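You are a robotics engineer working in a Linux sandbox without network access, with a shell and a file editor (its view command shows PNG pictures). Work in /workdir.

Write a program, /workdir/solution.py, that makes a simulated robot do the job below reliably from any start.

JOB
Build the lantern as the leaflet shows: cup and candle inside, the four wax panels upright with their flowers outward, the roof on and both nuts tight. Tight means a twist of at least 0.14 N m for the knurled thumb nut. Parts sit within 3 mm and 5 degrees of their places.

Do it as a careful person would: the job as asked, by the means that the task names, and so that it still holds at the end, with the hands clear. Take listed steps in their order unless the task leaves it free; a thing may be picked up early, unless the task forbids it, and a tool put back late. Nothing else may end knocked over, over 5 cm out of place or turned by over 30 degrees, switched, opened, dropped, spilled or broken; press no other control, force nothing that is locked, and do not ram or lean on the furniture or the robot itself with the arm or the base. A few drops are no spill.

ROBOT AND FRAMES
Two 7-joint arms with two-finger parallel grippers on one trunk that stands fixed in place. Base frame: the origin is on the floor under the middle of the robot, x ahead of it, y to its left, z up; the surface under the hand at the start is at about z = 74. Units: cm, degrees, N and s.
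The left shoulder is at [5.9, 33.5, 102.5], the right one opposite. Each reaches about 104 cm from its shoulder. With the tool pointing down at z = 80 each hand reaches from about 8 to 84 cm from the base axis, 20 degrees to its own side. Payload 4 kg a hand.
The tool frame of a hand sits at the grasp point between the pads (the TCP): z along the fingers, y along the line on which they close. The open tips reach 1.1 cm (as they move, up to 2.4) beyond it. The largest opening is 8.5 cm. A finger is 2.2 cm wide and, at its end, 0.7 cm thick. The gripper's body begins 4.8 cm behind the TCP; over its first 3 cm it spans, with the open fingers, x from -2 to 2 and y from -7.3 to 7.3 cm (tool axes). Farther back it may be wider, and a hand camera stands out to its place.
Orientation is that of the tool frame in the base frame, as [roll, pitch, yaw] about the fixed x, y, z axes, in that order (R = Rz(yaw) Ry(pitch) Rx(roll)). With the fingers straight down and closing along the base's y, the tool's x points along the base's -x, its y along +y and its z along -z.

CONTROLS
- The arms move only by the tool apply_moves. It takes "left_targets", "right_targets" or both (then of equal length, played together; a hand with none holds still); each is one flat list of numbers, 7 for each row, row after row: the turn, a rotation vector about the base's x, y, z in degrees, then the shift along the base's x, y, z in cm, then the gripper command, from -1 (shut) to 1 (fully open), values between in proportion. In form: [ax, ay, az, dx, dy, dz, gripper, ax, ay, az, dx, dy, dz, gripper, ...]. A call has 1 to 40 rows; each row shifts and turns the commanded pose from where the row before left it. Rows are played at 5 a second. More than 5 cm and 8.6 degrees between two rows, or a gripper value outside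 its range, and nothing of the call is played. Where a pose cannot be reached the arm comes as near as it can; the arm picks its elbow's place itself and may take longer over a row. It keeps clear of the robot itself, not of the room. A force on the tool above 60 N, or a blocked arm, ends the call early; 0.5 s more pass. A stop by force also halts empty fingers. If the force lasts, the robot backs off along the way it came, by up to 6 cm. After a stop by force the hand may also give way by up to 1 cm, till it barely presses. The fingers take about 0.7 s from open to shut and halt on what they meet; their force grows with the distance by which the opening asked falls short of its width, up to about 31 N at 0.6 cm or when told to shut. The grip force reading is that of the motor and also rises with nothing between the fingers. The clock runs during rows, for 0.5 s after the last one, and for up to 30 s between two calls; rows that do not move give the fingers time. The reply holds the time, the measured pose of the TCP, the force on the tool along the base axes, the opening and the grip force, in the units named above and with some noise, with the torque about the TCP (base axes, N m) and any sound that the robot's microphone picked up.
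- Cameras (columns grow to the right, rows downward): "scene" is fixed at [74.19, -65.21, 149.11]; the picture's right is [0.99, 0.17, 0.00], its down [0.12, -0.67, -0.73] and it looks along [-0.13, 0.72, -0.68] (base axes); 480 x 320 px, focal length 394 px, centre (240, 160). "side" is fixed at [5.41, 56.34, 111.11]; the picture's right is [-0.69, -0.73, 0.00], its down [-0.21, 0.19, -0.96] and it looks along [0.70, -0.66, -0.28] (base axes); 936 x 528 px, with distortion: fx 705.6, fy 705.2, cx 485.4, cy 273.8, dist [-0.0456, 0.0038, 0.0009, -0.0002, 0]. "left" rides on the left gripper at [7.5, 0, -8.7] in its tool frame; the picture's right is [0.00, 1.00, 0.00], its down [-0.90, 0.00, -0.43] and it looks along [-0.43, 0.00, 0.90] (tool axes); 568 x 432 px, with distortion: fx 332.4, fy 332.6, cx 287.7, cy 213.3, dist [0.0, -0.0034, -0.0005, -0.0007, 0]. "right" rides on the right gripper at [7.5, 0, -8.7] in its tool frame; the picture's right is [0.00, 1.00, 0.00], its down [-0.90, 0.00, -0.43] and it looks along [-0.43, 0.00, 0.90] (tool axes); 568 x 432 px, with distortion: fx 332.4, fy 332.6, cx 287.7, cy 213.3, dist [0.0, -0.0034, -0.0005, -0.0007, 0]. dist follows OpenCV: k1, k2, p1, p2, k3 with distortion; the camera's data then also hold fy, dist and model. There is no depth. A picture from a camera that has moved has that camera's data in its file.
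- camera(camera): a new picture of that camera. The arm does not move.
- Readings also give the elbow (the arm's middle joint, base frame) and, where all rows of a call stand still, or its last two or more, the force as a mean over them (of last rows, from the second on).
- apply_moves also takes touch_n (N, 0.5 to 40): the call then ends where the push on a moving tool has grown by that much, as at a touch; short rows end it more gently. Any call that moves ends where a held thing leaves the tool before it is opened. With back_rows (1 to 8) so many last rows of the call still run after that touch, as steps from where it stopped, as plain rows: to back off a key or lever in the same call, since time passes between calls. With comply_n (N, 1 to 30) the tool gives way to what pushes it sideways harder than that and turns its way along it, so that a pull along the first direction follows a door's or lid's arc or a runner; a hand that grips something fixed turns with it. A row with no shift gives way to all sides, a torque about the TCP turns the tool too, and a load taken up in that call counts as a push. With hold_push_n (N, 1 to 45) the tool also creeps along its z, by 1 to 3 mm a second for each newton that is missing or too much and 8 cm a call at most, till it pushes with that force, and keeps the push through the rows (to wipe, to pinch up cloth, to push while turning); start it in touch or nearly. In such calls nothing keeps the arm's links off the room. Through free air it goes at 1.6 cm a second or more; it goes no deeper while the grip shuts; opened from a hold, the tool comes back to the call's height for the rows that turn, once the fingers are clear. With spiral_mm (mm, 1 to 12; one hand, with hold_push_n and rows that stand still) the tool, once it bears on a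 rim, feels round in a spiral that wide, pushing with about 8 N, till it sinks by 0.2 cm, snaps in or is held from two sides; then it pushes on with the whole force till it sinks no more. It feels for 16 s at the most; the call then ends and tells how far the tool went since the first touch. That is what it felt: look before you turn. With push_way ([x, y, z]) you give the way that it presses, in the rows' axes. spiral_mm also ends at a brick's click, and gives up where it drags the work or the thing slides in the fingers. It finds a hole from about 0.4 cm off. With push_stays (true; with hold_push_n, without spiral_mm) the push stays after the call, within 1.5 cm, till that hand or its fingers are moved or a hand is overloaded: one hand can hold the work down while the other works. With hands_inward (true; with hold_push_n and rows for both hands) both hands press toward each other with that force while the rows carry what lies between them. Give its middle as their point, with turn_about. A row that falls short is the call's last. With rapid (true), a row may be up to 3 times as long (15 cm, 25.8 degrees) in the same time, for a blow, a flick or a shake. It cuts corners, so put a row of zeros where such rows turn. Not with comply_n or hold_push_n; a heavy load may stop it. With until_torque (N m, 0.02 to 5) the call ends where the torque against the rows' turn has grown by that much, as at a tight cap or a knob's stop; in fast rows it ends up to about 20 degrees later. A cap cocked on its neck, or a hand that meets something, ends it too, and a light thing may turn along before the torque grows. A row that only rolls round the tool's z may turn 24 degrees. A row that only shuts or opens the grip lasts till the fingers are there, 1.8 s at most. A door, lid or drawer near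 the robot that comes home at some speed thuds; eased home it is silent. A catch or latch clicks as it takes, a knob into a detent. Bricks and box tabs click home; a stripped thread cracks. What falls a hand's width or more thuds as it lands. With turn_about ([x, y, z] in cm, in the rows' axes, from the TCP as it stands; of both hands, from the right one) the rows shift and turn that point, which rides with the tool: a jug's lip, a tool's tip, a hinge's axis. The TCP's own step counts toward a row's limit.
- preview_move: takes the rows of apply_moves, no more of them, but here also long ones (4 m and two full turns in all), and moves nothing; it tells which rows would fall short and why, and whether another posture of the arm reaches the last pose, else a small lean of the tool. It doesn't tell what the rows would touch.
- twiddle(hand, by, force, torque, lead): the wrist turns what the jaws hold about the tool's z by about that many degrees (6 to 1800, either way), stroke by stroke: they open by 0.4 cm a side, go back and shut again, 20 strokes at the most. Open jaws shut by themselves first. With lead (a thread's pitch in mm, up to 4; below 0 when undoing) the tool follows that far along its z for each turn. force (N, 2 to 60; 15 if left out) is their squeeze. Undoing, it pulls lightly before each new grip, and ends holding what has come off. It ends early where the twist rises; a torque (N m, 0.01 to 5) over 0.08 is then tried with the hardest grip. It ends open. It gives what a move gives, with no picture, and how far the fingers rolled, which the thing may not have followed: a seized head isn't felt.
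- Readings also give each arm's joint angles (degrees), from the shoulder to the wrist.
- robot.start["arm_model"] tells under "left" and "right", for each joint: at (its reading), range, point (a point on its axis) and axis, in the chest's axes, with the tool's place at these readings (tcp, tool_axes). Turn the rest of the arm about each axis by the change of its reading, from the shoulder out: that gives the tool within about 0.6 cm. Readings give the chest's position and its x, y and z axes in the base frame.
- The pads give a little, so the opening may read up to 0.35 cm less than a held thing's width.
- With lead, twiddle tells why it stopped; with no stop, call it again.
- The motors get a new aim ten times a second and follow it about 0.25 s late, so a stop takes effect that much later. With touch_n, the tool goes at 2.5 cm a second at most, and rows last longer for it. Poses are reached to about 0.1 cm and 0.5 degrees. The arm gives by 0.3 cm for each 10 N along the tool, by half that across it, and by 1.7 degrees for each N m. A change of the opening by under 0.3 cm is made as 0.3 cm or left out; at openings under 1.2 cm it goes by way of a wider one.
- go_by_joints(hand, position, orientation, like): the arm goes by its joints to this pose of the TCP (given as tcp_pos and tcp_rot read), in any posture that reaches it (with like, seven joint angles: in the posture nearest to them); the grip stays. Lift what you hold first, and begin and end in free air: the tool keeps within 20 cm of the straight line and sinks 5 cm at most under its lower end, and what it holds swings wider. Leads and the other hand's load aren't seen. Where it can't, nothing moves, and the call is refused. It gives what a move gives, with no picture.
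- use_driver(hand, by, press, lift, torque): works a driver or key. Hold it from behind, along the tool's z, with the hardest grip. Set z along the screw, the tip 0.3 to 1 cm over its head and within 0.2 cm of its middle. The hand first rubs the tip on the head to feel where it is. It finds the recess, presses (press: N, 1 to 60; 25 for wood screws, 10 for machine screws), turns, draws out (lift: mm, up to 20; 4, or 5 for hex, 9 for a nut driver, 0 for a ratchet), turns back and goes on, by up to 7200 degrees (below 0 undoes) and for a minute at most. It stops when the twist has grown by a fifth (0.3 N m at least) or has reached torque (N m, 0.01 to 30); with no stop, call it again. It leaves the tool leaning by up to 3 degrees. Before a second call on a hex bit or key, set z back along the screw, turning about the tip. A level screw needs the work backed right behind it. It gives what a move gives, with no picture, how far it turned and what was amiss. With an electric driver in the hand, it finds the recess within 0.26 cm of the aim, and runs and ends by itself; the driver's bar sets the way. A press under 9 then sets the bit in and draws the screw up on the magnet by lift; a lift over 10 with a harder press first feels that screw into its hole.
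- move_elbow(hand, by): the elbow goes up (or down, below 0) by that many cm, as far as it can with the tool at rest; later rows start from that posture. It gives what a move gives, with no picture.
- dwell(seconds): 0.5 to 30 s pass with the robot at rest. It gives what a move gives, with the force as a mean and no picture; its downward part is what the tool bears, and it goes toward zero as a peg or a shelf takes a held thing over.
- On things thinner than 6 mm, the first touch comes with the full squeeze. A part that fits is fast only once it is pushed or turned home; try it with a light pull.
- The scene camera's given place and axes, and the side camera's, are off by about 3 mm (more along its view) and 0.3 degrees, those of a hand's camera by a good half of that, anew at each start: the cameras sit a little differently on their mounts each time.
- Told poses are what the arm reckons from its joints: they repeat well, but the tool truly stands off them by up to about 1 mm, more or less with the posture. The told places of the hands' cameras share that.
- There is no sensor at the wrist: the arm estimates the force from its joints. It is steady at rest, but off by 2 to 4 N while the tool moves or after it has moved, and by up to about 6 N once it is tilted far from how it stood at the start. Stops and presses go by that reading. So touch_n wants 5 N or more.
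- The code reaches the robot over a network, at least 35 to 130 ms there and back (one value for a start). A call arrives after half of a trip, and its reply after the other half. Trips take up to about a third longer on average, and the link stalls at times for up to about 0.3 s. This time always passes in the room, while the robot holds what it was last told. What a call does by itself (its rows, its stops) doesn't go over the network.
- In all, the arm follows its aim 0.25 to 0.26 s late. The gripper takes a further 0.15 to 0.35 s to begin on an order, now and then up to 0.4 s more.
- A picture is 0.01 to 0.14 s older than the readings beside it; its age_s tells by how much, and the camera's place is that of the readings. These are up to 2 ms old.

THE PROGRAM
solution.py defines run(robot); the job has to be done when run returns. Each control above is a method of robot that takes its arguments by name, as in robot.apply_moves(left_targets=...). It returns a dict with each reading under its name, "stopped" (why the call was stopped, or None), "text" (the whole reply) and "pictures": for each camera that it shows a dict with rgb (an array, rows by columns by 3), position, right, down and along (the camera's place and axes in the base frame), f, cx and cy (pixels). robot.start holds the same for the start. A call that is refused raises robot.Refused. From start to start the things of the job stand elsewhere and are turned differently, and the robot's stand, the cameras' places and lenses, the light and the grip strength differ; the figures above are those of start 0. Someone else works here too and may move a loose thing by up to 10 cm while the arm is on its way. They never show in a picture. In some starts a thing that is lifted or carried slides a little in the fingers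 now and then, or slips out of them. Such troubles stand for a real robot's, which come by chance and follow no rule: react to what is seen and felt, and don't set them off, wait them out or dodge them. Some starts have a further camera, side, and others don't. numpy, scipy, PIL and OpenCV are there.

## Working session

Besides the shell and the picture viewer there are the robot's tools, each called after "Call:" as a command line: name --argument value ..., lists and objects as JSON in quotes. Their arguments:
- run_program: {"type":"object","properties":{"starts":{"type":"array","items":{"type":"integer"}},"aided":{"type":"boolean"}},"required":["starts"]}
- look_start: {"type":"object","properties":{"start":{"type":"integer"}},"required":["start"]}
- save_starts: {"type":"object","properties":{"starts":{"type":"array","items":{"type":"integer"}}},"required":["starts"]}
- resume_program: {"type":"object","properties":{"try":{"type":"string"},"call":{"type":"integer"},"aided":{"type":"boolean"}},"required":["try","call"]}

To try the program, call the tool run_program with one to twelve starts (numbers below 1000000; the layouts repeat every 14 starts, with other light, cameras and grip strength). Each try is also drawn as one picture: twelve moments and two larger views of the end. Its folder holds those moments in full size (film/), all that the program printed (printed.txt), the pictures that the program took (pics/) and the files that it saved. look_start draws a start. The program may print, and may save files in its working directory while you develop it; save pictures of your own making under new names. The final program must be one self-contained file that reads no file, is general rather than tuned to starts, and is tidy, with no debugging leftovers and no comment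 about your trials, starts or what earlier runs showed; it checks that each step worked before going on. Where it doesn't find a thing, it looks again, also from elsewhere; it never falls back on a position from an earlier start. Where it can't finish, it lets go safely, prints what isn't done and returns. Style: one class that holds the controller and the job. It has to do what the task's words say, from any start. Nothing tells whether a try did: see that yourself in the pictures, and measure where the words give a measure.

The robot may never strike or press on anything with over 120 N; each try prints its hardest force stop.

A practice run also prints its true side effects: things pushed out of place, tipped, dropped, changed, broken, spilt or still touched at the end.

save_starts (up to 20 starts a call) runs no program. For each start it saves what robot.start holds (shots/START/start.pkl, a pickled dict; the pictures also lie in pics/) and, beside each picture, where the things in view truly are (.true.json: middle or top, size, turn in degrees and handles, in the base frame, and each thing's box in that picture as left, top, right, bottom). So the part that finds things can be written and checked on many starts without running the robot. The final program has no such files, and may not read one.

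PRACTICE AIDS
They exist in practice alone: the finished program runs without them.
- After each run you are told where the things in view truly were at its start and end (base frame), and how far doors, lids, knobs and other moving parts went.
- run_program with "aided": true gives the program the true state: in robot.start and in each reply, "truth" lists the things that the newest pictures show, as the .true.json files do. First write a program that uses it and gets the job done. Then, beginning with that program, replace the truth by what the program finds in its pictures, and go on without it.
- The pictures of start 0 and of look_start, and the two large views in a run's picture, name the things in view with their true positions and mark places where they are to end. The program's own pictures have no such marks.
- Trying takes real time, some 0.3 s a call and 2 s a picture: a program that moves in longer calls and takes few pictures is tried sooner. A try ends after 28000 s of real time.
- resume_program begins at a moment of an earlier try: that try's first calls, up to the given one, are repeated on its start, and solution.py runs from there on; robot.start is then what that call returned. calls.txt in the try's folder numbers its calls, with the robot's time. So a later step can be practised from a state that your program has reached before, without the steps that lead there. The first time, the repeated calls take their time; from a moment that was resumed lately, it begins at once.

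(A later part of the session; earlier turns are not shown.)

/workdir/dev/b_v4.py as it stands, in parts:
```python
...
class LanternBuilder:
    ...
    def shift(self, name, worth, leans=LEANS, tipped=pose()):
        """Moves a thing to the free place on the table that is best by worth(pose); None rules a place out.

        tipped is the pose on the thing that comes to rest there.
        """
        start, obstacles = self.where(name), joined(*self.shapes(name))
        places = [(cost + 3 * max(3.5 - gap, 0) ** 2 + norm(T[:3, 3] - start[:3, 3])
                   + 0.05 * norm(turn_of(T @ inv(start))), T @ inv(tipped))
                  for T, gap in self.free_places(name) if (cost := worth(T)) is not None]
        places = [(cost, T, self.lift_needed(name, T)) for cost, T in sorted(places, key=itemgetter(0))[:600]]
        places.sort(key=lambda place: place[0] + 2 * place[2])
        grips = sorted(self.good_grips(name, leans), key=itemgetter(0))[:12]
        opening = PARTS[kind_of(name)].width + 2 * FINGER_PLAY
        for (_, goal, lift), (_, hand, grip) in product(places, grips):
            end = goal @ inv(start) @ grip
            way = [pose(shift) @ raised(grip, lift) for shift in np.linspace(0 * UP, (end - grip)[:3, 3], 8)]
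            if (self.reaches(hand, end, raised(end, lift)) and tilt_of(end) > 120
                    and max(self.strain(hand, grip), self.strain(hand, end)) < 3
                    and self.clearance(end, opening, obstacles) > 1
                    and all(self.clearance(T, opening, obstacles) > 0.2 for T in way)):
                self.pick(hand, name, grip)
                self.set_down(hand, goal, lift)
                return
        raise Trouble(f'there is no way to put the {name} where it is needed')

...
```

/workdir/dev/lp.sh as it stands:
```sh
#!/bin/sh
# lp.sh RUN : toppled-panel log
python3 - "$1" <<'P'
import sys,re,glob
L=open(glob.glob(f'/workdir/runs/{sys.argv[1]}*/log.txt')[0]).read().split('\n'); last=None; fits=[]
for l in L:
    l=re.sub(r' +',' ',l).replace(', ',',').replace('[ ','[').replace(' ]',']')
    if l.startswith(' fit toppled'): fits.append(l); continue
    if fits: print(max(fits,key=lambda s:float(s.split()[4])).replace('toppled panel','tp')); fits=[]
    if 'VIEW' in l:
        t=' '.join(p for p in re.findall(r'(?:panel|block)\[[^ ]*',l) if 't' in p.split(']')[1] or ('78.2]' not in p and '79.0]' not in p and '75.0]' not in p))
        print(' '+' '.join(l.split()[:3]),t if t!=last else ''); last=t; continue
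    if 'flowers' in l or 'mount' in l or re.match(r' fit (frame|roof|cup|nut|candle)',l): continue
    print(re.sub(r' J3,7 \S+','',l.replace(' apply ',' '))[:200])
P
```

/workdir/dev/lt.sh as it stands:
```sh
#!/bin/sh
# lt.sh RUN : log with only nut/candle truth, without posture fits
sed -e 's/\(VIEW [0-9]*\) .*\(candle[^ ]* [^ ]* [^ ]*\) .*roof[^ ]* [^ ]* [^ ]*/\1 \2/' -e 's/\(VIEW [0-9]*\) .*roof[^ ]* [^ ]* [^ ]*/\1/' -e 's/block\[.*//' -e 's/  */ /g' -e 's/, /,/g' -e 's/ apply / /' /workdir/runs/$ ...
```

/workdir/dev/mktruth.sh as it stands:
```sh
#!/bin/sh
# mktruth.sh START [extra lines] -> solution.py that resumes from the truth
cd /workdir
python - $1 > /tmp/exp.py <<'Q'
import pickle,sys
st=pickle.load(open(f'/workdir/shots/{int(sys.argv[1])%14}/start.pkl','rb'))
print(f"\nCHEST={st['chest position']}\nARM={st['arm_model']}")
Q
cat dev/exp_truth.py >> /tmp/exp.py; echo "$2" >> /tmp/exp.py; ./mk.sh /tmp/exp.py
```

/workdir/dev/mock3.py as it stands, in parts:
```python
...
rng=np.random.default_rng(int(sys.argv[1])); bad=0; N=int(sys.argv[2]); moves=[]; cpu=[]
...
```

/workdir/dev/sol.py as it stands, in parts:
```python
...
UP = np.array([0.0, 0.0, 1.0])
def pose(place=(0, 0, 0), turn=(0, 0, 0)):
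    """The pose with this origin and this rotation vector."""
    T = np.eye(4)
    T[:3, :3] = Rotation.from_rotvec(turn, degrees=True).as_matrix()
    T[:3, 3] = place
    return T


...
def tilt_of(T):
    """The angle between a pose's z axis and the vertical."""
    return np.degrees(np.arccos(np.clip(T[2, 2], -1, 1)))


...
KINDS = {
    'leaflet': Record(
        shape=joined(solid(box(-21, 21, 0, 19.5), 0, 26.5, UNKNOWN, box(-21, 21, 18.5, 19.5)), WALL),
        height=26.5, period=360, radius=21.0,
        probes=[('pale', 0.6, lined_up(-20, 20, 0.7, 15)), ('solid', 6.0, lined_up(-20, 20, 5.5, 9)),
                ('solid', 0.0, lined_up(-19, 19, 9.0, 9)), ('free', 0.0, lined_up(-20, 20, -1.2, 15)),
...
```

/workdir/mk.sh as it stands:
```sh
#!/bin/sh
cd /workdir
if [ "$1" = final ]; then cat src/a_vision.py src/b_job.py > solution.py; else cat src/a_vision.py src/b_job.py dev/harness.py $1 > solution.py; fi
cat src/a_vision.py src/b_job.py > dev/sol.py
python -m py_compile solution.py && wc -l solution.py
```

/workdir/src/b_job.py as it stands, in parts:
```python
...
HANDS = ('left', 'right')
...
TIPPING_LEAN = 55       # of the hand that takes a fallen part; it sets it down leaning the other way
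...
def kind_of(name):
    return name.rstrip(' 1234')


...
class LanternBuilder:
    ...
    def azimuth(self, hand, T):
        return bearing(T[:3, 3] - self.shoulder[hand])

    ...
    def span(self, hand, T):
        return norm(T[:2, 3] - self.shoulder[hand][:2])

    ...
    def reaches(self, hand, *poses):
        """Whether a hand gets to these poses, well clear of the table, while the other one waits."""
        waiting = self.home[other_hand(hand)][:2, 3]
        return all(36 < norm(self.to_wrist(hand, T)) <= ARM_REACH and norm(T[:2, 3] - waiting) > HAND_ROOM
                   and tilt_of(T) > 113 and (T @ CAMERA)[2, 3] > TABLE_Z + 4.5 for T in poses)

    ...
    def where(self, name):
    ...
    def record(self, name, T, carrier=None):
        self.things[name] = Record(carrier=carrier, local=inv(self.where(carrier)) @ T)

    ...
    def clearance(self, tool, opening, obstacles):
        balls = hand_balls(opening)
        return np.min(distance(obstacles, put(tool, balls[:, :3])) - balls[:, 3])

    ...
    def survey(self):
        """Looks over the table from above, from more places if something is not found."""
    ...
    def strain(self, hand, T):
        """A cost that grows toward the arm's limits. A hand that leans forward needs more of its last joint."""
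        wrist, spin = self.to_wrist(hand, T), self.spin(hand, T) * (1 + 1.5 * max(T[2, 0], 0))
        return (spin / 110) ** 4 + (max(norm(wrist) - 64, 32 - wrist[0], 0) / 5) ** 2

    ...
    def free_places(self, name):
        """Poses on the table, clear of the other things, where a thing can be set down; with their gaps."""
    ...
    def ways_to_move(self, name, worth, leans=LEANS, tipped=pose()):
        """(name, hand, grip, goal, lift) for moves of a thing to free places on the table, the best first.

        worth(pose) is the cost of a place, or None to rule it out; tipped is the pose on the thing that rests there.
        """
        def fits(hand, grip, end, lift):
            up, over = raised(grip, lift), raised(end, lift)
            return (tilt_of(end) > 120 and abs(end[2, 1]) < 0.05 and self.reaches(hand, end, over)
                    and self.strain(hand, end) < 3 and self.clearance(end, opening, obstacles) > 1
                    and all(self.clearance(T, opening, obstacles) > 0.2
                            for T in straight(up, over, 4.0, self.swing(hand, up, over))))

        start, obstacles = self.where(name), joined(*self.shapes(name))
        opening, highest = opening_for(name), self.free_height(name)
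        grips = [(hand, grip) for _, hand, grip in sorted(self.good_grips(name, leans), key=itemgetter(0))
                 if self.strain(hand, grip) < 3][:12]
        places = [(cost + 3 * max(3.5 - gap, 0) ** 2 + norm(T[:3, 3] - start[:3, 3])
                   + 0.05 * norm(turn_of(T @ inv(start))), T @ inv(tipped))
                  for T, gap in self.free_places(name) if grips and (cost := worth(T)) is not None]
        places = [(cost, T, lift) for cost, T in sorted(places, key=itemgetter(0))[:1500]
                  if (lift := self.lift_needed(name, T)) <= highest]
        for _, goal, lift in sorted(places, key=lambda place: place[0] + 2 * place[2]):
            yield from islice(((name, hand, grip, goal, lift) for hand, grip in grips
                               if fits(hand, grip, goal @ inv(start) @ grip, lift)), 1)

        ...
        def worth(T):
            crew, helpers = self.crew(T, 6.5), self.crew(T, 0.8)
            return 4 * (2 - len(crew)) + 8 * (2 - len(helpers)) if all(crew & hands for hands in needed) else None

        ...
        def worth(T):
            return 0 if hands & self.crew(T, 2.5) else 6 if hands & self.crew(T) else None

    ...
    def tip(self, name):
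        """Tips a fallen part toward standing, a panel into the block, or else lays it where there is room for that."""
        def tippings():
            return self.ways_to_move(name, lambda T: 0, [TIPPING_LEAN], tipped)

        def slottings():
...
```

Call:
resume_program --try "027_start286" --call 581 --aided true

```text
start 286: the program ran to its end; ended at 1451 s after 111 calls; force stops 0; side effects: none; picture: runs/030_start286/film.png
truly, at the start (base frame, cm): lantern frame middle [59.8, 3.0, 79.0], turned -142.0 degrees; candle cup middle [70.6, -33.9, 75.1], turned 144.0 degrees; votive candle middle [55.1, -9.6, 76.7], turned 21.0 degrees; flower wax panel middle [46.4, 7.8, 78.2], turned -37.0 degrees; flower wax panel middle [49.3, 11.7, 78.2], turned -37.0 degrees; flower wax panel middle [52.2, 15.5, 78.2], turned -37.0 degrees; flower wax panel middle [55.0, 19.4, 78.2], turned -37.0 degrees; lantern roof middle [74.1, -11.3, 76.3], turned -90.0 degrees; knurled thumb nut middle [52.6, -15.1, 74.8], turned -120.0 degrees; knurled thumb nut middle [66.5, -23.7, 74.8], turned -75.0 degrees; slotted panel block middle [50.7, 13.6, 75.0], turned -37.0 degrees; lantern leaflet middle [78.9, 19.3, 87.3], turned -45.0 degrees
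truly, at the end (base frame, cm): 
Not done: nut 2.
```

```bash
cd /workdir && dev/lt.sh 030 | cut -c1-230 | sed -n '1,200p' | grep -v "fit \(leaflet\|panel\)" | head -90
```

```text
RESUMED ['cup','candle','panel 1','panel 2','panel 3','panel 4','roof','nut 1']
 > survey
 #1 l n1 t1237.9 p[46.75,33.49,104.07] r[-179.9,-0.1,-0.2] F[0.4,-1.0,0.6] w8.48 g0.0 J3,7 -4.1,-0.1 
 #2 l n9 t1240.2 p[51.83,13.97,105.97] r[179.7,-11.8,-22.8] F[1.5,-0.3,-0.8] w8.48 g0.0 J3,7 -13.7,-3.6 
 #3 VIEW 0 
 #4 l n9 t1242.7 p[72.38,11.92,105.99] r[179.9,-25.1,-17.7] F[1.0,-0.4,0.8] w8.48 g0.1 J3,7 -9.7,-3.7 
 #5 VIEW 1 
 mount sup 0.77 [-0. -0.11 -0.41] [ 0.11 -0.11 -0.11] frame <[ 51.83 13.97 105.97] y-22.8 t11.8>
 mount sup 0.48 [-0.02 -0.09 -0.42] [ 0.14 -0.13 -0.28] frame <[ 72.38 11.92 105.99] y-17.7 t25.1>
 #6 l n13 t1245.9 p[46.7,33.51,103.98] r[-180.0,-0.1,-0.1] F[0.7,0.6,1.2] w8.48 g0.1 J3,7 -4.3,-0.2 
 #7 r n1 t1247.5 p[46.97,-33.52,103.93] r[179.8,0.0,-0.4] F[-0.6,-0.1,0.4] w8.48 g0.0 J3,7 -6.1,-1.3 
 #8 r n9 t1249.8 p[54.22,-14.01,106.02] r[-180.0,-12.3,22.1] F[-0.5,-0.4,-1.6] w8.48 g0.0 J3,7 -14.8,-4.3 
 #9 VIEW 2 
 #10 r n11 t1252.7 p[79.43,-13.9,105.93] r[-179.9,-24.7,14.9] F[1.7,-2.0,0.9] w8.48 g0.1 J3,7 -9.4,-2.2 
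 #11 VIEW 3 
 mount sup 0.66 [-0.03 0.09 0.06] [0.02 0.14 0.19] frame <[ 54.22 -14.01 106.02] y22.1 t12.3>
 mount sup 0.83 [-0.01 0.12 0.09] [0.12 0.03 0.07] frame <[ 79.43 -13.9 105.93] y14.9 t24.7>
 > find_dropped 4 recs nut 2
 #12 r n21 t1258.9 p[59.31,-16.06,91.14] r[179.8,-0.1,-101.6] F[0.0,-1.3,-1.8] w8.48 g0.1 J3,7 12.4,-112.8 
 #13 VIEW 4 
 #14 r n19 t1263.3 p[59.14,-15.98,90.96] r[-179.8,-0.1,18.2] F[0.3,0.0,0.8] w8.48 g0.1 J3,7 -17.7,-8.3 
 #15 VIEW 5 
 #16 r n19 t1267.8 p[59.13,-16.0,91.04] r[179.8,0.0,138.3] F[-1.0,0.4,0.8] w8.48 g0.1 J3,7 -44.8,97.7 
 #17 VIEW 6 
 POSTURE upturned nut sup 0.81 <[ 59.08 -16.04 74. ] y12.4 t0.0>
 < find_dropped True
 > ready_frame
 > calibrate left
 #18 r n21 t1274.7 p[47.03,-33.47,104.05] r[-179.8,-0.2,0.0] F[0.5,-1.4,0.8] w8.48 g0.0 J3,7 -17.4,-3.8 
 #19 go_by r n0 t1276.3 p[47.02,-33.5,103.98] r[180.0,0.2,0.0] F[1.6,0.5,1.3] w8.48 g0.0 J3,7 -1.6,0.5 
 #20 l n22 t1281.2 p[59.8,3.08,91.01] r[-180.0,0.3,-149.5] F[0.7,-0.1,0.3] w8.48 g0.1 J3,7 -34.7,105.0 
 #21 VIEW 7 
 #22 l n19 t1285.7 p[59.83,2.91,91.01] r[-179.9,-0.1,-29.7] F[0.1,-0.6,-0.8] w8.48 g0.1 J3,7 -10.2,-4.0 
 #23 VIEW 8 
 #24 l n19 t1290.1 p[59.85,3.12,91.01] r[179.8,-0.1,90.8] F[-0.2,-0.7,0.7] w8.48 g0.1 J3,7 17.1,-112.3 
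 #25 VIEW 9 
 mount sup 0.92 [-0.02 0.09 -0.04] [0.31 0. 0. ] frame <[59.83 2.9 74. ] y-141.9 t0.0>
 > calibrate right
 #26 l n15 t1294.0 p[46.72,33.45,104.07] r[-179.9,-0.2,0.0] F[0.8,0.3,0.6] w8.48 g0.1 J3,7 2.2,1.3 
 #27 r n15 t1297.5 p[59.84,2.87,90.96] r[-179.8,-0.3,-86.0] F[-1.2,0.4,1.3] w8.48 g0.0 J3,7 12.6,-114.9 
 #28 VIEW 10 
 #29 r n19 t1302.0 p[59.82,2.81,90.98] r[179.6,0.0,33.9] F[-0.4,-1.1,-0.3] w8.48 g0.0 J3,7 -10.3,-3.8 
 #30 VIEW 11 
 #31 r n19 t1306.4 p[59.85,2.97,91.0] r[-179.8,0.2,154.2] F[-1.0,-0.9,-0.7] w8.48 g0.1 J3,7 -32.0,108.4 
 #32 VIEW 12 
 mount sup 0.96 [0.02 0.12 0.14] [ 0.46 -0.01 0. ] frame <[59.81 2.91 74. ] y-141.9 t0.0>
 > tip upturned nut 2
 > shift upturned nut 2 fn fn
 > pick right upturned nut 2 <[ 59.08 -16.04 76.59] y42.4 t0.0>
 #33 r n22 t1314.5 p[59.1,-16.04,81.12] r[-179.9,-0.4,42.4] F[-1.2,-2.2,0.4] w8.48 g0.1 J3,7 -8.3,19.4 
 #34 r n1 t1316.0 p[59.09,-16.04,81.13] r[-179.9,-0.4,42.4] F[-1.1,-2.2,0.4] w3.68 g0.1 J3,7 -8.3,19.4 
 #35 VIEW 13 
 fit upturned nut sup 0.82 n 67 d [-0.02 -0.02 0. ] r [-0. 0. 0.] -> <[ 59.06 -16.05 74. ] y12.4 t0.0>
 #36 r n2 t1317.1 p[59.06,-16.07,79.59] r[179.7,0.2,42.4] F[-2.1,0.5,-1.6] w3.68 g0.1 J3,7 -7.7,18.8 
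 #37 VIEW 14 
 fit upturned nut sup 0.77 n 72 d [ 0.01 -0.04 0. ] r [-0. 0. 0.] -> <[ 59.07 -16.09 74. ] y12.4 t0.0>
 #38 r n5 t1318.8 p[59.08,-16.12,77.33] r[-179.8,0.0,42.4] F[-0.7,-0.1,0.1] w3.68 g0.0 J3,7 -7.8,19.1 
 #39 r n1 t1319.5 p[59.0,-16.09,77.02] r[-179.8,0.0,42.4] F[-1.1,0.3,1.1] w3.68 g0.1 J3,7 -7.8,19.0 
 #40 r n1 t1320.3 p[59.01,-16.04,76.52] r[-179.8,0.0,42.4] F[-1.2,1.5,0.4] w3.68 g0.0 J3,7 -7.7,19.0 
 #41 r n1 t1321.0 p[59.17,-16.09,76.66] r[-179.8,-0.1,42.4] F[-1.7,2.0,1.2] w3.68 g0.1 J3,7 -7.8,19.1 
 #42 r n1 t1321.8 p[59.0,-16.06,76.55] r[-179.8,0.0,42.4] F[-1.1,1.6,-0.3] w3.68 g0.0 J3,7 -7.7,19.0 
 #43 r n1 t1323.2 p[59.0,-16.06,76.56] r[-179.8,0.0,42.4] F[-0.9,1.5,-0.2] w2.08 g25.6 J3,7 -7.7,19.0 
 > set_down right <[ 59. -16. 74.] y57.4 t0.0> 1.50
 #44 r n9 t1325.5 p[59.04,-16.03,78.07] r[-180.0,-0.1,87.2] F[-0.2,0.3,-0.8] w2.08 g25.4 J3,7 -19.3,55.2 L<[ 59.04 -16. 75.51] y57.2 t0.1>
 #45 r n8 t1327.7 p[59.02,-16.03,76.55] r[179.9,-0.1,87.7] F[-2.9,-2.1,7.4] w2.08 g25.7 J3,7 -18.9,55.2 L<[ 59.03 -16. 73.99] y57.7 t0.1>
 > let_go right upturned nut 2
 #46 r n1 t1329.3 p[59.02,-16.03,76.55] r[-180.0,-0.1,87.7] F[-0.9,-1.3,2.0] w3.68 g0.0 J3,7 -19.0,55.2 
 #47 r n6 t1331.0 p[58.94,-16.0,80.82] r[179.9,-0.1,87.7] F[0.6,1.0,0.3] w3.68 g0.1 J3,7 -20.2,56.2 
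 > survey
 #48 r n18 t1335.2 p[47.03,-33.54,104.02] r[-179.9,0.1,0.0] F[-1.3,0.3,0.2] w3.68 g0.1 J3,7 -3.1,0.1 
 #49 l n9 t1337.5 p[51.81,14.02,105.97] r[-179.8,-11.9,-22.9] F[0.7,0.5,1.0] w8.48 g0.0 J3,7 -7.8,-2.1 
 #50 VIEW 15 candle[59.9,3.0,77.8]y29 nut[59.0,-16.0,74.8]y115t180 nut[59.0,-3.5,83.8]y-78 
 #51 l n9 t1340.0 p[72.36,11.88,106.05] r[179.8,-24.7,-18.0] F[1.2,-0.5,-0.5] w8.48 g0.0 J3,7 -5.0,-1.2 
 #52 VIEW 16 nut[59.0,-16.0,74.8]y115t180 nut[59.0,-3.5,83.8]y-78 leaflet[78.9,19.3,87.3]y-45 
 #53 l n13 t1343.2 p[46.63,33.44,104.04] r[-179.8,-0.2,-0.1] F[0.1,-0.3,1.0] w8.48 g0.1 J3,7 0.8,0.9 
 #54 r n1 t1344.9 p[47.02,-33.5,104.02] r[-179.9,0.1,0.0] F[-0.6,0.3,0.1] w8.51 g0.0 J3,7 -3.1,0.1 
 #55 r n9 t1347.2 p[54.18,-14.03,106.01] r[179.9,-11.8,22.0] F[2.7,-0.4,0.5] w8.51 g0.0 J3,7 -11.9,-3.4 
 #56 VIEW 17 nut[59.0,-16.0,74.8]y115t180 nut[59.0,-3.5,83.8]y-78 
 #57 r n11 t1350.1 p[79.43,-13.92,105.95] r[180.0,-25.0,14.9] F[0.9,-0.8,1.3] w8.51 g0.1 J3,7 -7.1,-1.6 
 #58 VIEW 18 nut[59.0,-16.0,74.8]y115t180 nut[59.0,-3.5,83.8]y-78 
 > find_dropped 4 recs nut 2
 #59 r n21 t1356.1 p[59.23,-16.07,90.97] r[179.9,-0.2,-101.8] F[1.7,0.1,-0.5] w8.51 g0.2 J3,7 16.8,-111.0 
 #60 VIEW 19 nut[59.0,-16.0,74.8]y115t180 nut[59.0,-3.5,83.8]y-78 
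 #61 r n19 t1360.6 p[59.26,-16.1,90.96] r[-179.9,0.1,18.1] F[0.5,2.1,0.3] w8.51 g0.0 J3,7 -13.6,-6.2 
 #62 VIEW 20 nut[59.0,-16.0,74.8]y115t180 nut[59.0,-3.5,83.8]y-78 
 #63 r n19 t1365.0 p[59.25,-15.95,91.04] r[-179.9,0.0,138.5] F[-0.8,0.2,0.3] w8.51 g0.0 J3,7 -42.8,98.9 
 #64 VIEW 21 nut[59.0,-16.0,74.8]y115t180 nut[59.0,-3.5,83.8]y-78 
 POSTURE upturned nut sup 0.74 <[ 59.02 -16.01 74. ] y18.8 t0.0>
 < find_dropped True
 > ready_frame
```

```bash
cd /workdir; cat dev/mock.py dev/mock3.py dev/mock6.py
```

```text
"""offline kinematic test of the planner: no physics, no pictures"""
from rv import *
import time
LAY=pickle.load(open('/workdir/dev/layouts.pkl','rb')); TAB=pickle.load(open('/workdir/dev/tables.pkl','rb'))
STARTS={n:{k:v for k,v in pickle.load(open(f'/workdir/shots/{n}/start.pkl','rb')).items() if k!='pictures'} for n in range(14)}
class R:
    class Refused(Exception): pass
class Mock(LanternBuilder):
    def __init__(s,n,rng):
        r=R(); r.start=STARTS[n]
        super().__init__(r); s.log=[]; s.T={h:s.home[h] for h in HANDS}; s.n=n; s.w={h:8.5 for h in HANDS}; s.warn={}; s.target=None
        for h in HANDS: s.readings[h+'_joint angles']=[0]*7
        nuts=iter(NUTS)
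        for k,c,y in LAY[n]:
            T=pose((*c[:2],74),y*UP)
            if k=='leaflet': T=T@pose((0,-9.4,0))
            if k=='panel': continue
            s.record(next(nuts) if k=='nut' else k,T)
        for name,y in zip(PANELS,SLOTS): s.record(name,s.where('block')@pose((0,y,SLOT_FLOOR),180*rng.integers(2)*UP),'block')
        if n in TAB: s.table=TAB[n]['table']
        else: s.table=ConvexHull(put(s.where('leaflet'),at_height(box(-33,35,-46,14),0))[:,:2]).equations
        s.mount={h:np.eye(4) for h in HANDS}
    def tool(s,h): return s.T[h]
    def opening(s,h): return s.w[h]
    def note(s,key,val):
        key=f'{key}@{s.target}'; s.warn[key]=min(s.warn.get(key,99),round(float(val),1))
    def order(s,control,**k):
        if control!='apply_moves': return 'torque'
        h='left' if 'left_targets' in k else 'right'; rows=np.reshape(k[h+'_targets'],(-1,7)); load=s.load(h)
        skip=[n for n in s.things if n==load or (n==s.target and not load)]
        obs={n:moved(KINDS[kind_of(n)].shape,s.where(n)) for n in s.things if n not in skip}; allobs=joined(*obs.values())
        for r in rows:
            if norm(r[:3])>8.6 or norm(r[3:6])>5: s.note('ROW',-norm(r[3:6]))
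            T=s.T[h].copy(); T[:3,:3]=pose(turn=r[:3])[:3,:3]@T[:3,:3]; T[:3,3]+=r[3:6]; s.T[h]=T
            sg=1 if h=='right' else -1; J=s.readings[h+'_joint angles']; j=J[6]*sg; J[6]=sg*(j+wrap(s.spin(h,T)-j))
            if abs(J[6])>172: s.note('J7',-abs(J[6]))
            w=(r[6]+1)/2*8.5
            s.w[h]=PARTS[kind_of(s.target)].width if w==0 else w
            d=norm(s.to_wrist(h,T))
            if d>73.2: s.note('far',-d)
            if d<33: s.note('near',d)
            if norm(T[:2,3]-s.T[other_hand(h)][:2,3])<17: s.note('hands',norm(T[:2,3]-s.T[other_hand(h)][:2,3]))
            if s.clearance(T,s.w[h],allobs)<0.5:
                for n,o in obs.items():
                    c=s.clearance(T,s.w[h],o)
                    if c<(0.5 if n=='leaflet' else -0.3): s.note('hit '+n,c)
            B=hand_balls(s.w[h]); low=np.min(put(T,B[:,:3])[:,2]-B[:,3])-74
            if low<-0.35: s.note('table',low)
            if load and 'leaflet' in obs:
                c=distance(obs['leaflet'],put(s.where(load),footprint(kind_of(load)))).min()
                if c<0.5: s.note('load-leaflet',c)
    def look(s,h): return None
    def sight(s,*a): return True
    def face_panel(s,*a): return True
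    def check_load(s,*a): pass
    def sight_stud(s,*a): pass
    def sight_carrier(s,*a): pass
    def survey(s):
        s.target='survey'; s.park_both()
        for hand,places in LOOKOUTS[0].items():
            s.park(other_hand(hand)); s.set_fingers(hand,FULL_OPENING)
            for reach,angle,lean in places:
                s.travel(hand,downward((*(s.shoulder[hand]+reach*toward(angle))[:2],HIGH),angle,lean),HIGH)
    def calibrate(s,h): s.target='cal'; s.look_around(h,s.where('frame')); s.calibrated.add(h)
    def park(s,h):
        if norm(s.tool(h)[:3,3]-s.home[h][:3,3])>1: s.travel(h,s.home[h])
    def pick(s,h,name,grip):
        s.target=name; s.log.append(f'{name}:{h[0]}'); super().pick(h,name,grip)
    def set_down(s,h,goal,lift):
        s.log.append(f'->{goal[:2,3].round()}l{lift:.0f}'); super().set_down(h,goal,lift)
    def seat(s,h,carrier,seat):
        super().seat(h,carrier,seat); s.log.append(f's{s.strain(h,s.T[h]):.0f}')
    def find_holes(s,h):
        if np.random.rand()<.5: s.record('roof',s.where('roof')@pose(turn=90*UP),h)
    def tighten(s,h): return True
    def job(s,event=None):
        s.survey(); s.ready_frame(); k=0
        while s.next_parts():
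            if event: event(s)
            s.install(s.next_parts()); k+=1
            if k>25: raise Trouble('loop')
        s.park_both()
def nudge(b,name,rng,far=10):
    for _ in range(200):
        d=rng.uniform(3,far)*toward(rng.uniform(0,360)); T=pose(d)@b.where(name)@pose(turn=rng.uniform(-20,20)*UP)
        pts=put(T,footprint(kind_of(name)) if name!='block' else at_height(square_ring(4.8,9.2,8),0))
        if np.max(pts[:,:2]@b.table[:,:2].T+b.table[:,2])>-1: continue
        if all(b.gaps(o,pts).min()>1.0 for o in b.carried_by(None) if o!=name):
            b.record(name,T); return T
def short(b): return ' '.join(b.log).replace('panel ','p').replace('nut ','n').replace('.','')
if __name__=='__main__':
    rng=np.random.default_rng(0)
    for n in map(int,sys.argv[1:]) if sys.argv[1:] else range(14):
        b=Mock(n,rng); t=time.process_time()
        try: b.job(); r='ok'
        except Trouble as e: r=str(e)
        print(n,r,round(time.process_time()-t,1),short(b),b.warn)
from mock import *
import copy
rng=np.random.default_rng(int(sys.argv[1])); bad=0; N=int(sys.argv[2]); moves=[]; cpu=[]
class Stop(Exception): pass
for k in range(N):
    n=k%14; b=Mock(n,rng); kind=rng.choice(['toppled nut','upturned nut','toppled candle'],p=[.4,.35,.25]); base=kind.split()[1]
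    def ev(s):
        if kind_of(s.next_parts()[0])==base: raise Stop
    try: b.job(ev)
    except Stop: pass
    name0=b.next_parts()[0]; src=b.where(name0 if rng.random()<.5 else 'frame'); name=name0.replace(base,kind)
    del b.things[name0]; b.record(name,pose(src[:3,3],rng.uniform(0,360)*UP)); T=nudge(b,name,rng,14); b.log=[]; b.warn={}; t=time.process_time()
    if T is None: continue
    if 'upt' in name: b.record(name,pose(T[:3,3],b.azimuth(min(HANDS,key=lambda h:b.span(h,T)),T)*UP))
    try:
        for step in range(5):
            b.survey(); b.tip(name); T2=b.where(name)
            if tilt_of(T2)>45:
                T2=T2@KINDS[kind_of(name)].tipped; del b.things[name]
                name=name.replace('upturned','toppled') if 'upturned' in name else name.replace('toppled ','')
                b.record(name,T2)
                if name==name0: break
        else: raise Trouble('loop')
        r='ok'; moves.append(step+1)
    except Trouble as e: r=str(e)
    cpu.append(time.process_time()-t)
    if r!='ok' or b.warn: bad+=1; print(n,kind,T[:2,3].round(),round(bearing(T[:3,0])),'gapF',b.gaps('frame',T[:3,3]).round(1),r,short(b),b.warn,flush=True)
print('bad',bad,'of',N,np.bincount(moves),np.mean(cpu),np.max(cpu))
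"""toppled panels: planning"""
from mock import *
def case(n,k,side,rest,gone,rng):
    b=Mock(n,rng); b.survey(); b.ready_frame()
    for _ in range(8):
        if b.next_parts()[0] in PANELS: break
        b.install(b.next_parts())
    for g in gone: del b.things[PANELS[g]]; b.done.append(PANELS[g])
    del b.things[PANELS[k]]
    off={0:6.0,1:3.8,2:3.9,3:2.4}[rest]
    T=b.where('block')@pose((rng.uniform(-.5,.5),SLOTS[k]+side*off,0),-side*90*UP)@RESTS[rest]
    name='toppled '+PANELS[k]
    if any(b.gaps(o,put(T,at_height(square_ring(3.6,3.95),0))).min()<0.2 for o in b.carried_by(None) if o!='block'): return None
    b.record(name,T); b.log=[]; b.warn={}
    return b,name
if __name__=='__main__':
  for n in map(int,sys.argv[1:]):
    rng=np.random.default_rng(n); out=[]
    for k,side,rest,gone in ((0,-1,2,()),(3,1,2,()),(0,-1,0,()),(3,1,0,()),(0,1,3,()),(3,-1,3,()),(1,1,3,()),(2,-1,3,()),(1,-1,1,(0,)),(2,1,1,(3,)),(1,1,1,(2,3))):
        c=case(n,k,side,rest,gone,rng)
        if not c: continue
        b,name=c; t=time.process_time()
        try:
            for i in range(5):
                b.tip(name)
                if name not in b.things: break
            r=f'{i+1}' if name not in b.things else 'LOOP'
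        except Trouble as e: r='NOWAY'
        out.append(f'{k}{"+" if side>0 else "-"}r{rest}:{r}'+(f'({time.process_time()-t:.0f}s)' if time.process_time()-t>8 else '')+(str(b.warn).replace('toppled ','') if b.warn else ''))
    print(n,*out,flush=True)
```

```bash
cd /workdir && python - <<'P'
import re
s=open('src/b_job.py').read()
s=s.replace('''            return (tilt_of(end) > 120 and abs(end[2, 1]) < 0.05 and self.reaches(hand, end, over)
                    and self.strain(hand, end) < 3 and self.clearance(end, opening, obstacles) > 1
''','''            return (self.reaches(hand, end, over) and self.strain(hand, end) < 3
                    and self.clearance(end, opening, obstacles) > 1
''')
s=s.replace('''        def fits(hand, grip, end, lift):
''','''        def level(grip):
            hold = inv(start @ tipped) @ grip
            return tilt_of(hold) > 120 and abs(hold[2, 1]) < 0.05

        def fits(hand, grip, end, lift):
''')
s=s.replace('''                 if self.strain(hand, grip) < 3][:12]
''','''                 if self.strain(hand, grip) < 3 and level(grip)][:12]
        if not grips:
            return
''')
s=s.replace("for T, gap in self.free_places(name) if grips and (cost := worth(T)) is not None]","for T, gap in self.free_places(name) if (cost := worth(T)) is not None]")
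s=s.replace('''            return self.ways_to_move(name, lambda T: 0, [TIPPING_LEAN], tipped)
''','''            for turn in [0] if KINDS[kind_of(name)].period else range(0, 360, 30):
                yield from self.ways_to_move(name, lambda T: 0, [TIPPING_LEAN], pose(turn=turn * UP) @ tipped)
''')
open('src/b_job.py','w').write(s)
s=open('dev/mock3.py').read()
s=s.replace("""    if 'upt' in name: b.record(name,pose(T[:3,3],b.azimuth(min(HANDS,key=lambda h:b.span(h,T)),T)*UP))
""","")
s=s.replace("""            b.survey(); b.tip(name); T2=b.where(name)
            if tilt_of(T2)>45:
                T2=T2@KINDS[kind_of(name)].tipped; del b.things[name]
""","""            b.survey(); T2=pose(rng.normal(0,.06,3)*[1,1,0])@b.where(name)@pose(turn=rng.normal(0,3)*UP)
            if 'upt' in name: T2=pose(T2[:3,3],(b.azimuth(min(HANDS,key=lambda h:b.span(h,T2)),T2)+rng.normal(0,8))*UP)
            b.record(name,T2); b.tip(name); T2=b.where(name)
            if tilt_of(T2)>45:
                tp=KINDS[kind_of(name)].tipped
                T2=min((T2@pose(turn=a*UP)@tp for a in range(0,360,30)),key=tilt_of); del b.things[name]
""").replace("['toppled nut','upturned nut','toppled candle'],p=[.4,.35,.25]","['toppled nut','upturned nut','toppled candle','leaning nut'],p=[.25,.35,.2,.2]").replace("name.replace('toppled ','')","name.replace('toppled ','').replace('leaning ','')")
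open('dev/mock3.py','w').write(s)
P
./mk.sh; cd dev; (timeout 560 python mock3.py 1 42 > /tmp/m1.txt 2>&1 &) ; timeout 560 python mock3.py 2 42 > /tmp/m2.txt 2>&1; sleep 15; cut -c1-260 /tmp/m1.txt /tmp/m2.txt
```

```text
1685 solution.py
10 toppled nut [74. 14.] -129 gapF 3.3 there is no way to put the toppled nut 1 where it is needed  {}
7 leaning nut [88. 10.] -85 gapF 14.4 there is no way to put the leaning nut 1 where it is needed  {}
12 leaning nut [71. -3.] 37 gapF 6.3 there is no way to put the leaning nut 1 where it is needed  {}
0 leaning nut [67. 17.] -35 gapF 5.5 there is no way to put the leaning nut 1 where it is needed  {}
2 toppled nut [58. 34.] -7 gapF 24.8 ok toppled n1:l ->[59 30]l2 toppled n1:l ->[57 27]l15 {'hit leaflet@toppled nut 1': -1.4}
7 toppled nut [99. -7.] -121 gapF 31.8 there is no way to put the toppled nut 1 where it is needed  {}
9 toppled nut [ 38. -16.] 27 gapF 3.9 there is no way to put the toppled nut 1 where it is needed  {}
bad 7 of 42 [ 0  2 15 11  8] 3.8956149766428587 10.155246075999997
1 upturned nut [66.  6.] -97 gapF 4.8 there is no way to put the toppled nut 1 where it is needed upturned n1:l ->[66  5]l15 {}
2 toppled candle [ 56. -12.] -178 gapF 5.2 there is no way to put the toppled candle where it is needed  {}
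5 toppled candle [70. -2.] -29 gapF 4.2 there is no way to put the toppled candle where it is needed  {}
10 toppled nut [63. -2.] -125 gapF 5.7 loop toppled n1:r ->[49  3]l2 toppled n1:r ->[50  3]l2 toppled n1:l ->[58  0]l2 toppled n1:l ->[58 -3]l2 toppled n1:l ->[59 -5]l2 {}
3 toppled candle [67. -7.] 2 gapF 4.5 there is no way to put the toppled candle where it is needed  {}
5 leaning nut [ 49. -13.] 140 gapF 4.4 ok leaning n1:r ->[43 -9]l15 leaning n1:l ->[43 -8]l15 {'near@leaning nut 1': 28.9}
7 toppled nut [79. 17.] 59 gapF 6.7 there is no way to put the toppled nut 1 where it is needed  {}
11 toppled candle [ 56. -18.] 63 gapF 16.0 ok toppled candle:r ->[ 55 -20]l12 {'hit frame@toppled candle': -1.1}
11 leaning nut [68. 14.] 145 gapF 5.8 there is no way to put the leaning nut 1 where it is needed  {}
bad 9 of 42 [ 0  4 18  9  3  1] 4.316092620880951 31.596869537999993
```

```bash
cd /workdir && dev/lp.sh 026_start2 > /tmp/l.txt; grep -n "block\[" /tmp/l.txt | cut -c1-200 | head; grep -n "^ [>!]" /tmp/l.txt | grep -v "survey\|ready\|let_go" | cut -c1-120 | tail -42
```

```text
745: #390 VIEW 113 panel[51.2,24.9,77.6]y113 panel[52.9,4.0,88.3]y-135 block[51.3,5.7,84.2]y-136t11
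753: #395 VIEW 114 panel[51.2,24.9,77.6]y113 panel[52.6,3.6,87.9]y-134t4 block[51.1,5.3,84.3]y-134t9
761: #400 VIEW 115 panel[51.2,24.9,77.6]y113 panel[52.7,3.8,87.8]y-135t7 block[51.0,5.4,84.2]y-135t11
769: #405 VIEW 116 panel[51.2,24.9,77.6]y113 panel[52.9,3.9,87.9]y-134t4 block[51.2,5.5,84.3]y-135t9
778: #411 VIEW 117 panel[51.2,24.9,77.6]y113 panel[52.8,4.0,87.9]y-135t5 block[51.1,5.7,84.2]y-135t10
787: #413 VIEW 118 panel[51.2,24.9,77.6]y113 panel[45.9,10.3,88.0]y-39t7 block[47.2,2.6,78.8]y-13t90
803: #421 VIEW 119 panel[51.2,24.9,77.6]y113 panel[69.0,-30.8,77.6]y-53 block[47.2,2.6,78.8]y-13t90
1065: ! pass_on: the panel 2 was not found
1066: ! install: the panel 2 was not found
1085: > find_toppled_panel 4 recs panel 2
1099: > find_toppled_panel 4 recs panel 3
1127: > find_toppled_panel 10 recs panel 2
1142: > find_toppled_panel 10 recs panel 3
1151: > install ['panel 2','panel 3']
1152: > pass_on panel 2
1153: ! pass_on: the panel 2 was not found
1154: ! install: the panel 2 was not found
1173: > find_toppled_panel 4 recs panel 2
1188: > find_toppled_panel 4 recs panel 3
1216: > find_toppled_panel 10 recs panel 2
1231: > find_toppled_panel 10 recs panel 3
1240: > install ['panel 2','panel 3']
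1241: > pass_on panel 2
1242: ! pass_on: the panel 2 was not found
1243: ! install: the panel 2 was not found
1262: > find_toppled_panel 4 recs panel 2
1276: > find_toppled_panel 4 recs panel 3
1305: > find_toppled_panel 10 recs panel 2
1320: > find_toppled_panel 10 recs panel 3
1329: > install ['panel 2','panel 3']
1330: > pass_on panel 2
1331: ! pass_on: the panel 2 was not found
1332: ! install: the panel 2 was not found
1351: > find_toppled_panel 4 recs panel 2
1366: > find_toppled_panel 4 recs panel 3
1394: > find_toppled_panel 10 recs panel 2
1409: > find_toppled_panel 10 recs panel 3
1418: > install ['panel 2','panel 3']
1419: > pass_on panel 2
1420: ! pass_on: the panel 2 was not found
1421: ! install: the panel 2 was not found
1440: > find_toppled_panel 4 recs panel 2
1455: > find_toppled_panel 4 recs panel 3
1483: > find_toppled_panel 10 recs panel 2
1498: > find_toppled_panel 10 recs panel 3
1507: > install ['panel 2','panel 3']
1508: > pass_on panel 2
1509: ! pass_on: the panel 2 was not found
1510: ! install: the panel 2 was not found
```

```bash
cd /workdir && sed -n '706,752p' /tmp/l.txt | cut -c1-210
```

```text
 fit panel sup 0.25 n 136 d [-0.28 -0.37 -0.03] r [2.66 -2.16 0.16] -> <[39.56 2.21 74.57] y141.3 t7.4>
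 fit panel sup 0.03 n 130 d [0.08 -0.54 0.03] r [1.16 -0.9 0.34] -> <[39.92 2.04 74.63] y141.5 t2.5>
 fit panel sup 0.13 n 182 d [0.19 -0.39 -0.56] r [2.16 0.84 0.62] -> <[59.32 3.73 74.84] y135.8 t2.3>
 fit panel sup 0.10 n 262 d [0.49 -0.14 -0.55] r [3.23 0.48 -1.67] -> <[59.62 3.97 75.45] y133.5 t3.3>
 fit panel sup 0.10 n 331 d [0.16 -0.62 -0.51] r [-0.15 0.27 0.68] -> <[59.29 3.49 76.09] y135.8 t0.3>
 fit panel sup 0.15 n 183 d [0.44 -0.26 -0.17] r [1.65 1.14 0.38] -> <[53.34 3.84 75.23] y-134.5 t2.0>
 fit panel sup 0.14 n 245 d [-0.42 -0.27 -0.1] r [1.67 0.24 3.02] -> <[52.49 3.83 75.9] y-131.9 t1.7>
 fit panel sup 0.10 n 204 d [-0.93 0.1 0.48] r [7.13 4.86 -1.21] -> <[51.98 4.2 77.08] y-136.2 t8.6>
 > find_toppled_panel 10 recs panel 3
 #371 r n16 t729.0 p[46.99,-33.61,103.99] r[180.0,0.2,-0.1] F[0.9,1.4,2.5] w8.5 g0.0 
 #372 l n21 t733.7 p[50.95,20.08,91.05] r[-179.9,-0.3,-136.2] F[1.9,-0.1,0.6] w8.5 g0.2 
 #373 VIEW 108 
 #374 l n19 t738.1 p[51.17,20.04,91.04] r[179.9,0.3,-15.4] F[0.0,-0.6,0.0] w8.5 g0.0 
 #375 VIEW 109 
 #376 l n18 t742.3 p[51.05,20.03,91.05] r[-179.9,-0.1,104.2] F[0.3,0.1,0.2] w8.5 g0.0 
 #377 VIEW 110 
 fit tp sup 0.15 n 351 d [0.89 0.85 -0.61] r [-3.97 32.53 -4.61] -> <[52.25 25.99 73.39] y-140.2 t32.8>
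 > ready_frame
 > install ['panel 2','panel 3']
 > pick right panel 2 <[46.29 10.6 81.58] y141.0 t5.6>
 #378 l n17 t747.7 p[47.32,32.65,103.98] r[180.0,0.0,0.0] F[0.9,0.6,-0.8] w8.5 g0.0 
 #379 go_by l n0 t749.0 p[47.33,32.65,103.97] r[-179.9,0.0,0.1] F[1.2,0.5,-0.3] w8.5 g0.1 
 #380 r n22 t754.0 p[46.65,11.11,87.19] r[-174.5,-0.3,141.0] F[-0.2,-0.4,2.0] w8.5 g0.0 
 #381 r n1 t755.5 p[46.63,11.1,87.17] r[-174.5,-0.3,141.0] F[-0.2,-0.5,2.2] w2.07 g0.0 
 #382 VIEW 111 
 fit panel sup 0.97 n 111 d [-0.13 -0.1 0.02] r [-0.52 0.41 -0.1] -> <[45.73 9.97 74.61] y-39.1 t6.2>
 fit panel sup 0.97 n 112 d [-0.17 -0.13 0.04] r [2.21 -1.82 -0.13] -> <[45.69 9.93 74.64] y-39.1 t6.7>
 fit panel sup 0.95 n 111 d [-0.02 0.04 -0.] r [-2.54 2.05 -0.08] -> <[45.84 10.11 74.6] y-39.1 t4.8>
 #383 r n2 t756.6 p[46.47,10.96,85.72] r[-173.4,0.2,141.0] F[-0.6,-1.6,4.6] w2.07 g0.1 
 #384 VIEW 112 
 fit panel sup 0.98 n 105 d [0. 0.01 -0.] r [0.07 -0.05 0.01] -> <[45.69 9.95 74.63] y-39.1 t6.6>
 fit panel sup 0.98 n 107 d [-0.01 -0. 0.] r [3.03 -2.46 -0.] -> <[45.67 9.93 74.64] y-39.1 t6.8>
 fit panel sup 0.98 n 103 d [0.03 0.06 -0.] r [-2.71 2.21 0.03] -> <[45.72 9.99 74.63] y-39.1 t6.2>
 #385 r n7 t758.8 p[46.31,10.65,82.36] r[-173.5,0.2,141.0] F[-0.3,-0.9,2.6] w2.07 g0.0 
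 #386 r n1 t759.6 p[46.2,10.61,81.97] r[-173.0,0.1,141.0] F[-1.4,2.5,2.3] w2.07 g0.0 
 #387 r n1 t760.3 p[46.22,10.63,81.61] r[-173.0,0.1,141.0] F[-1.5,-0.4,3.4] w2.07 g0.0 
 #388 r n1 t761.7 p[46.22,10.62,81.59] r[-173.0,0.1,141.1] F[-1.6,-0.2,3.4] w0.47 g38.1 
 > seat right frame <[4.4 -0. 1.4] y90.0 t0.0>
 #389 r n20 t766.2 p[52.84,4.1,91.74] r[179.9,0.0,45.1] F[1.6,-0.2,1.2] w0.47 g38.9 L<[52.85 4.09 84.73] y-134.9 t0.1>
 #390 VIEW 113 panel[51.2,24.9,77.6]y113 panel[52.9,4.0,88.3]y-135 block[51.3,5.7,84.2]y-136t11
 fit panel sup 0.88 n 94 d [-0.01 -0.03 0.] r [-0.15 -0. -0.05] -> <[52.84 4.06 84.73] y-135.0 t0.2>
 slide 0.04
 fit panel sup 0.88 n 94 d [0. 0. -0.] r [0.07 -0.11 -0.02] -> <[52.84 4.06 84.73] y-135.0 t0.3>
 #391 r n1 t767.2 p[52.8,4.01,91.61] r[179.9,-0.1,45.6] F[1.4,3.1,4.9] w0.47 g38.4 L<[52.81 3.98 84.6] y-134.5 t0.3>
 #392 r n3 t768.7 p[52.28,3.29,92.03] r[-179.5,-7.4,45.2] F[-1.3,0.7,3.7] w0.47 g39.7 TOUCH L<[52.87 3.95 85.08] y-134.9 t7.5>
 #393 r n4 t770.1 p[52.59,3.49,91.69] r[-179.7,-7.5,45.2] F[0.2,1.1,20.2] w0.47 g38.9 L<[53.2 4.14 84.74] y-134.9 t7.6>
 #394 r n5 t771.6 p[52.69,3.74,91.29] r[-179.9,0.4,45.8] F[0.5,-1.3,12.8] w0.47 g38.5 L<[52.64 3.69 84.28] y-134.3 t0.3>
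```

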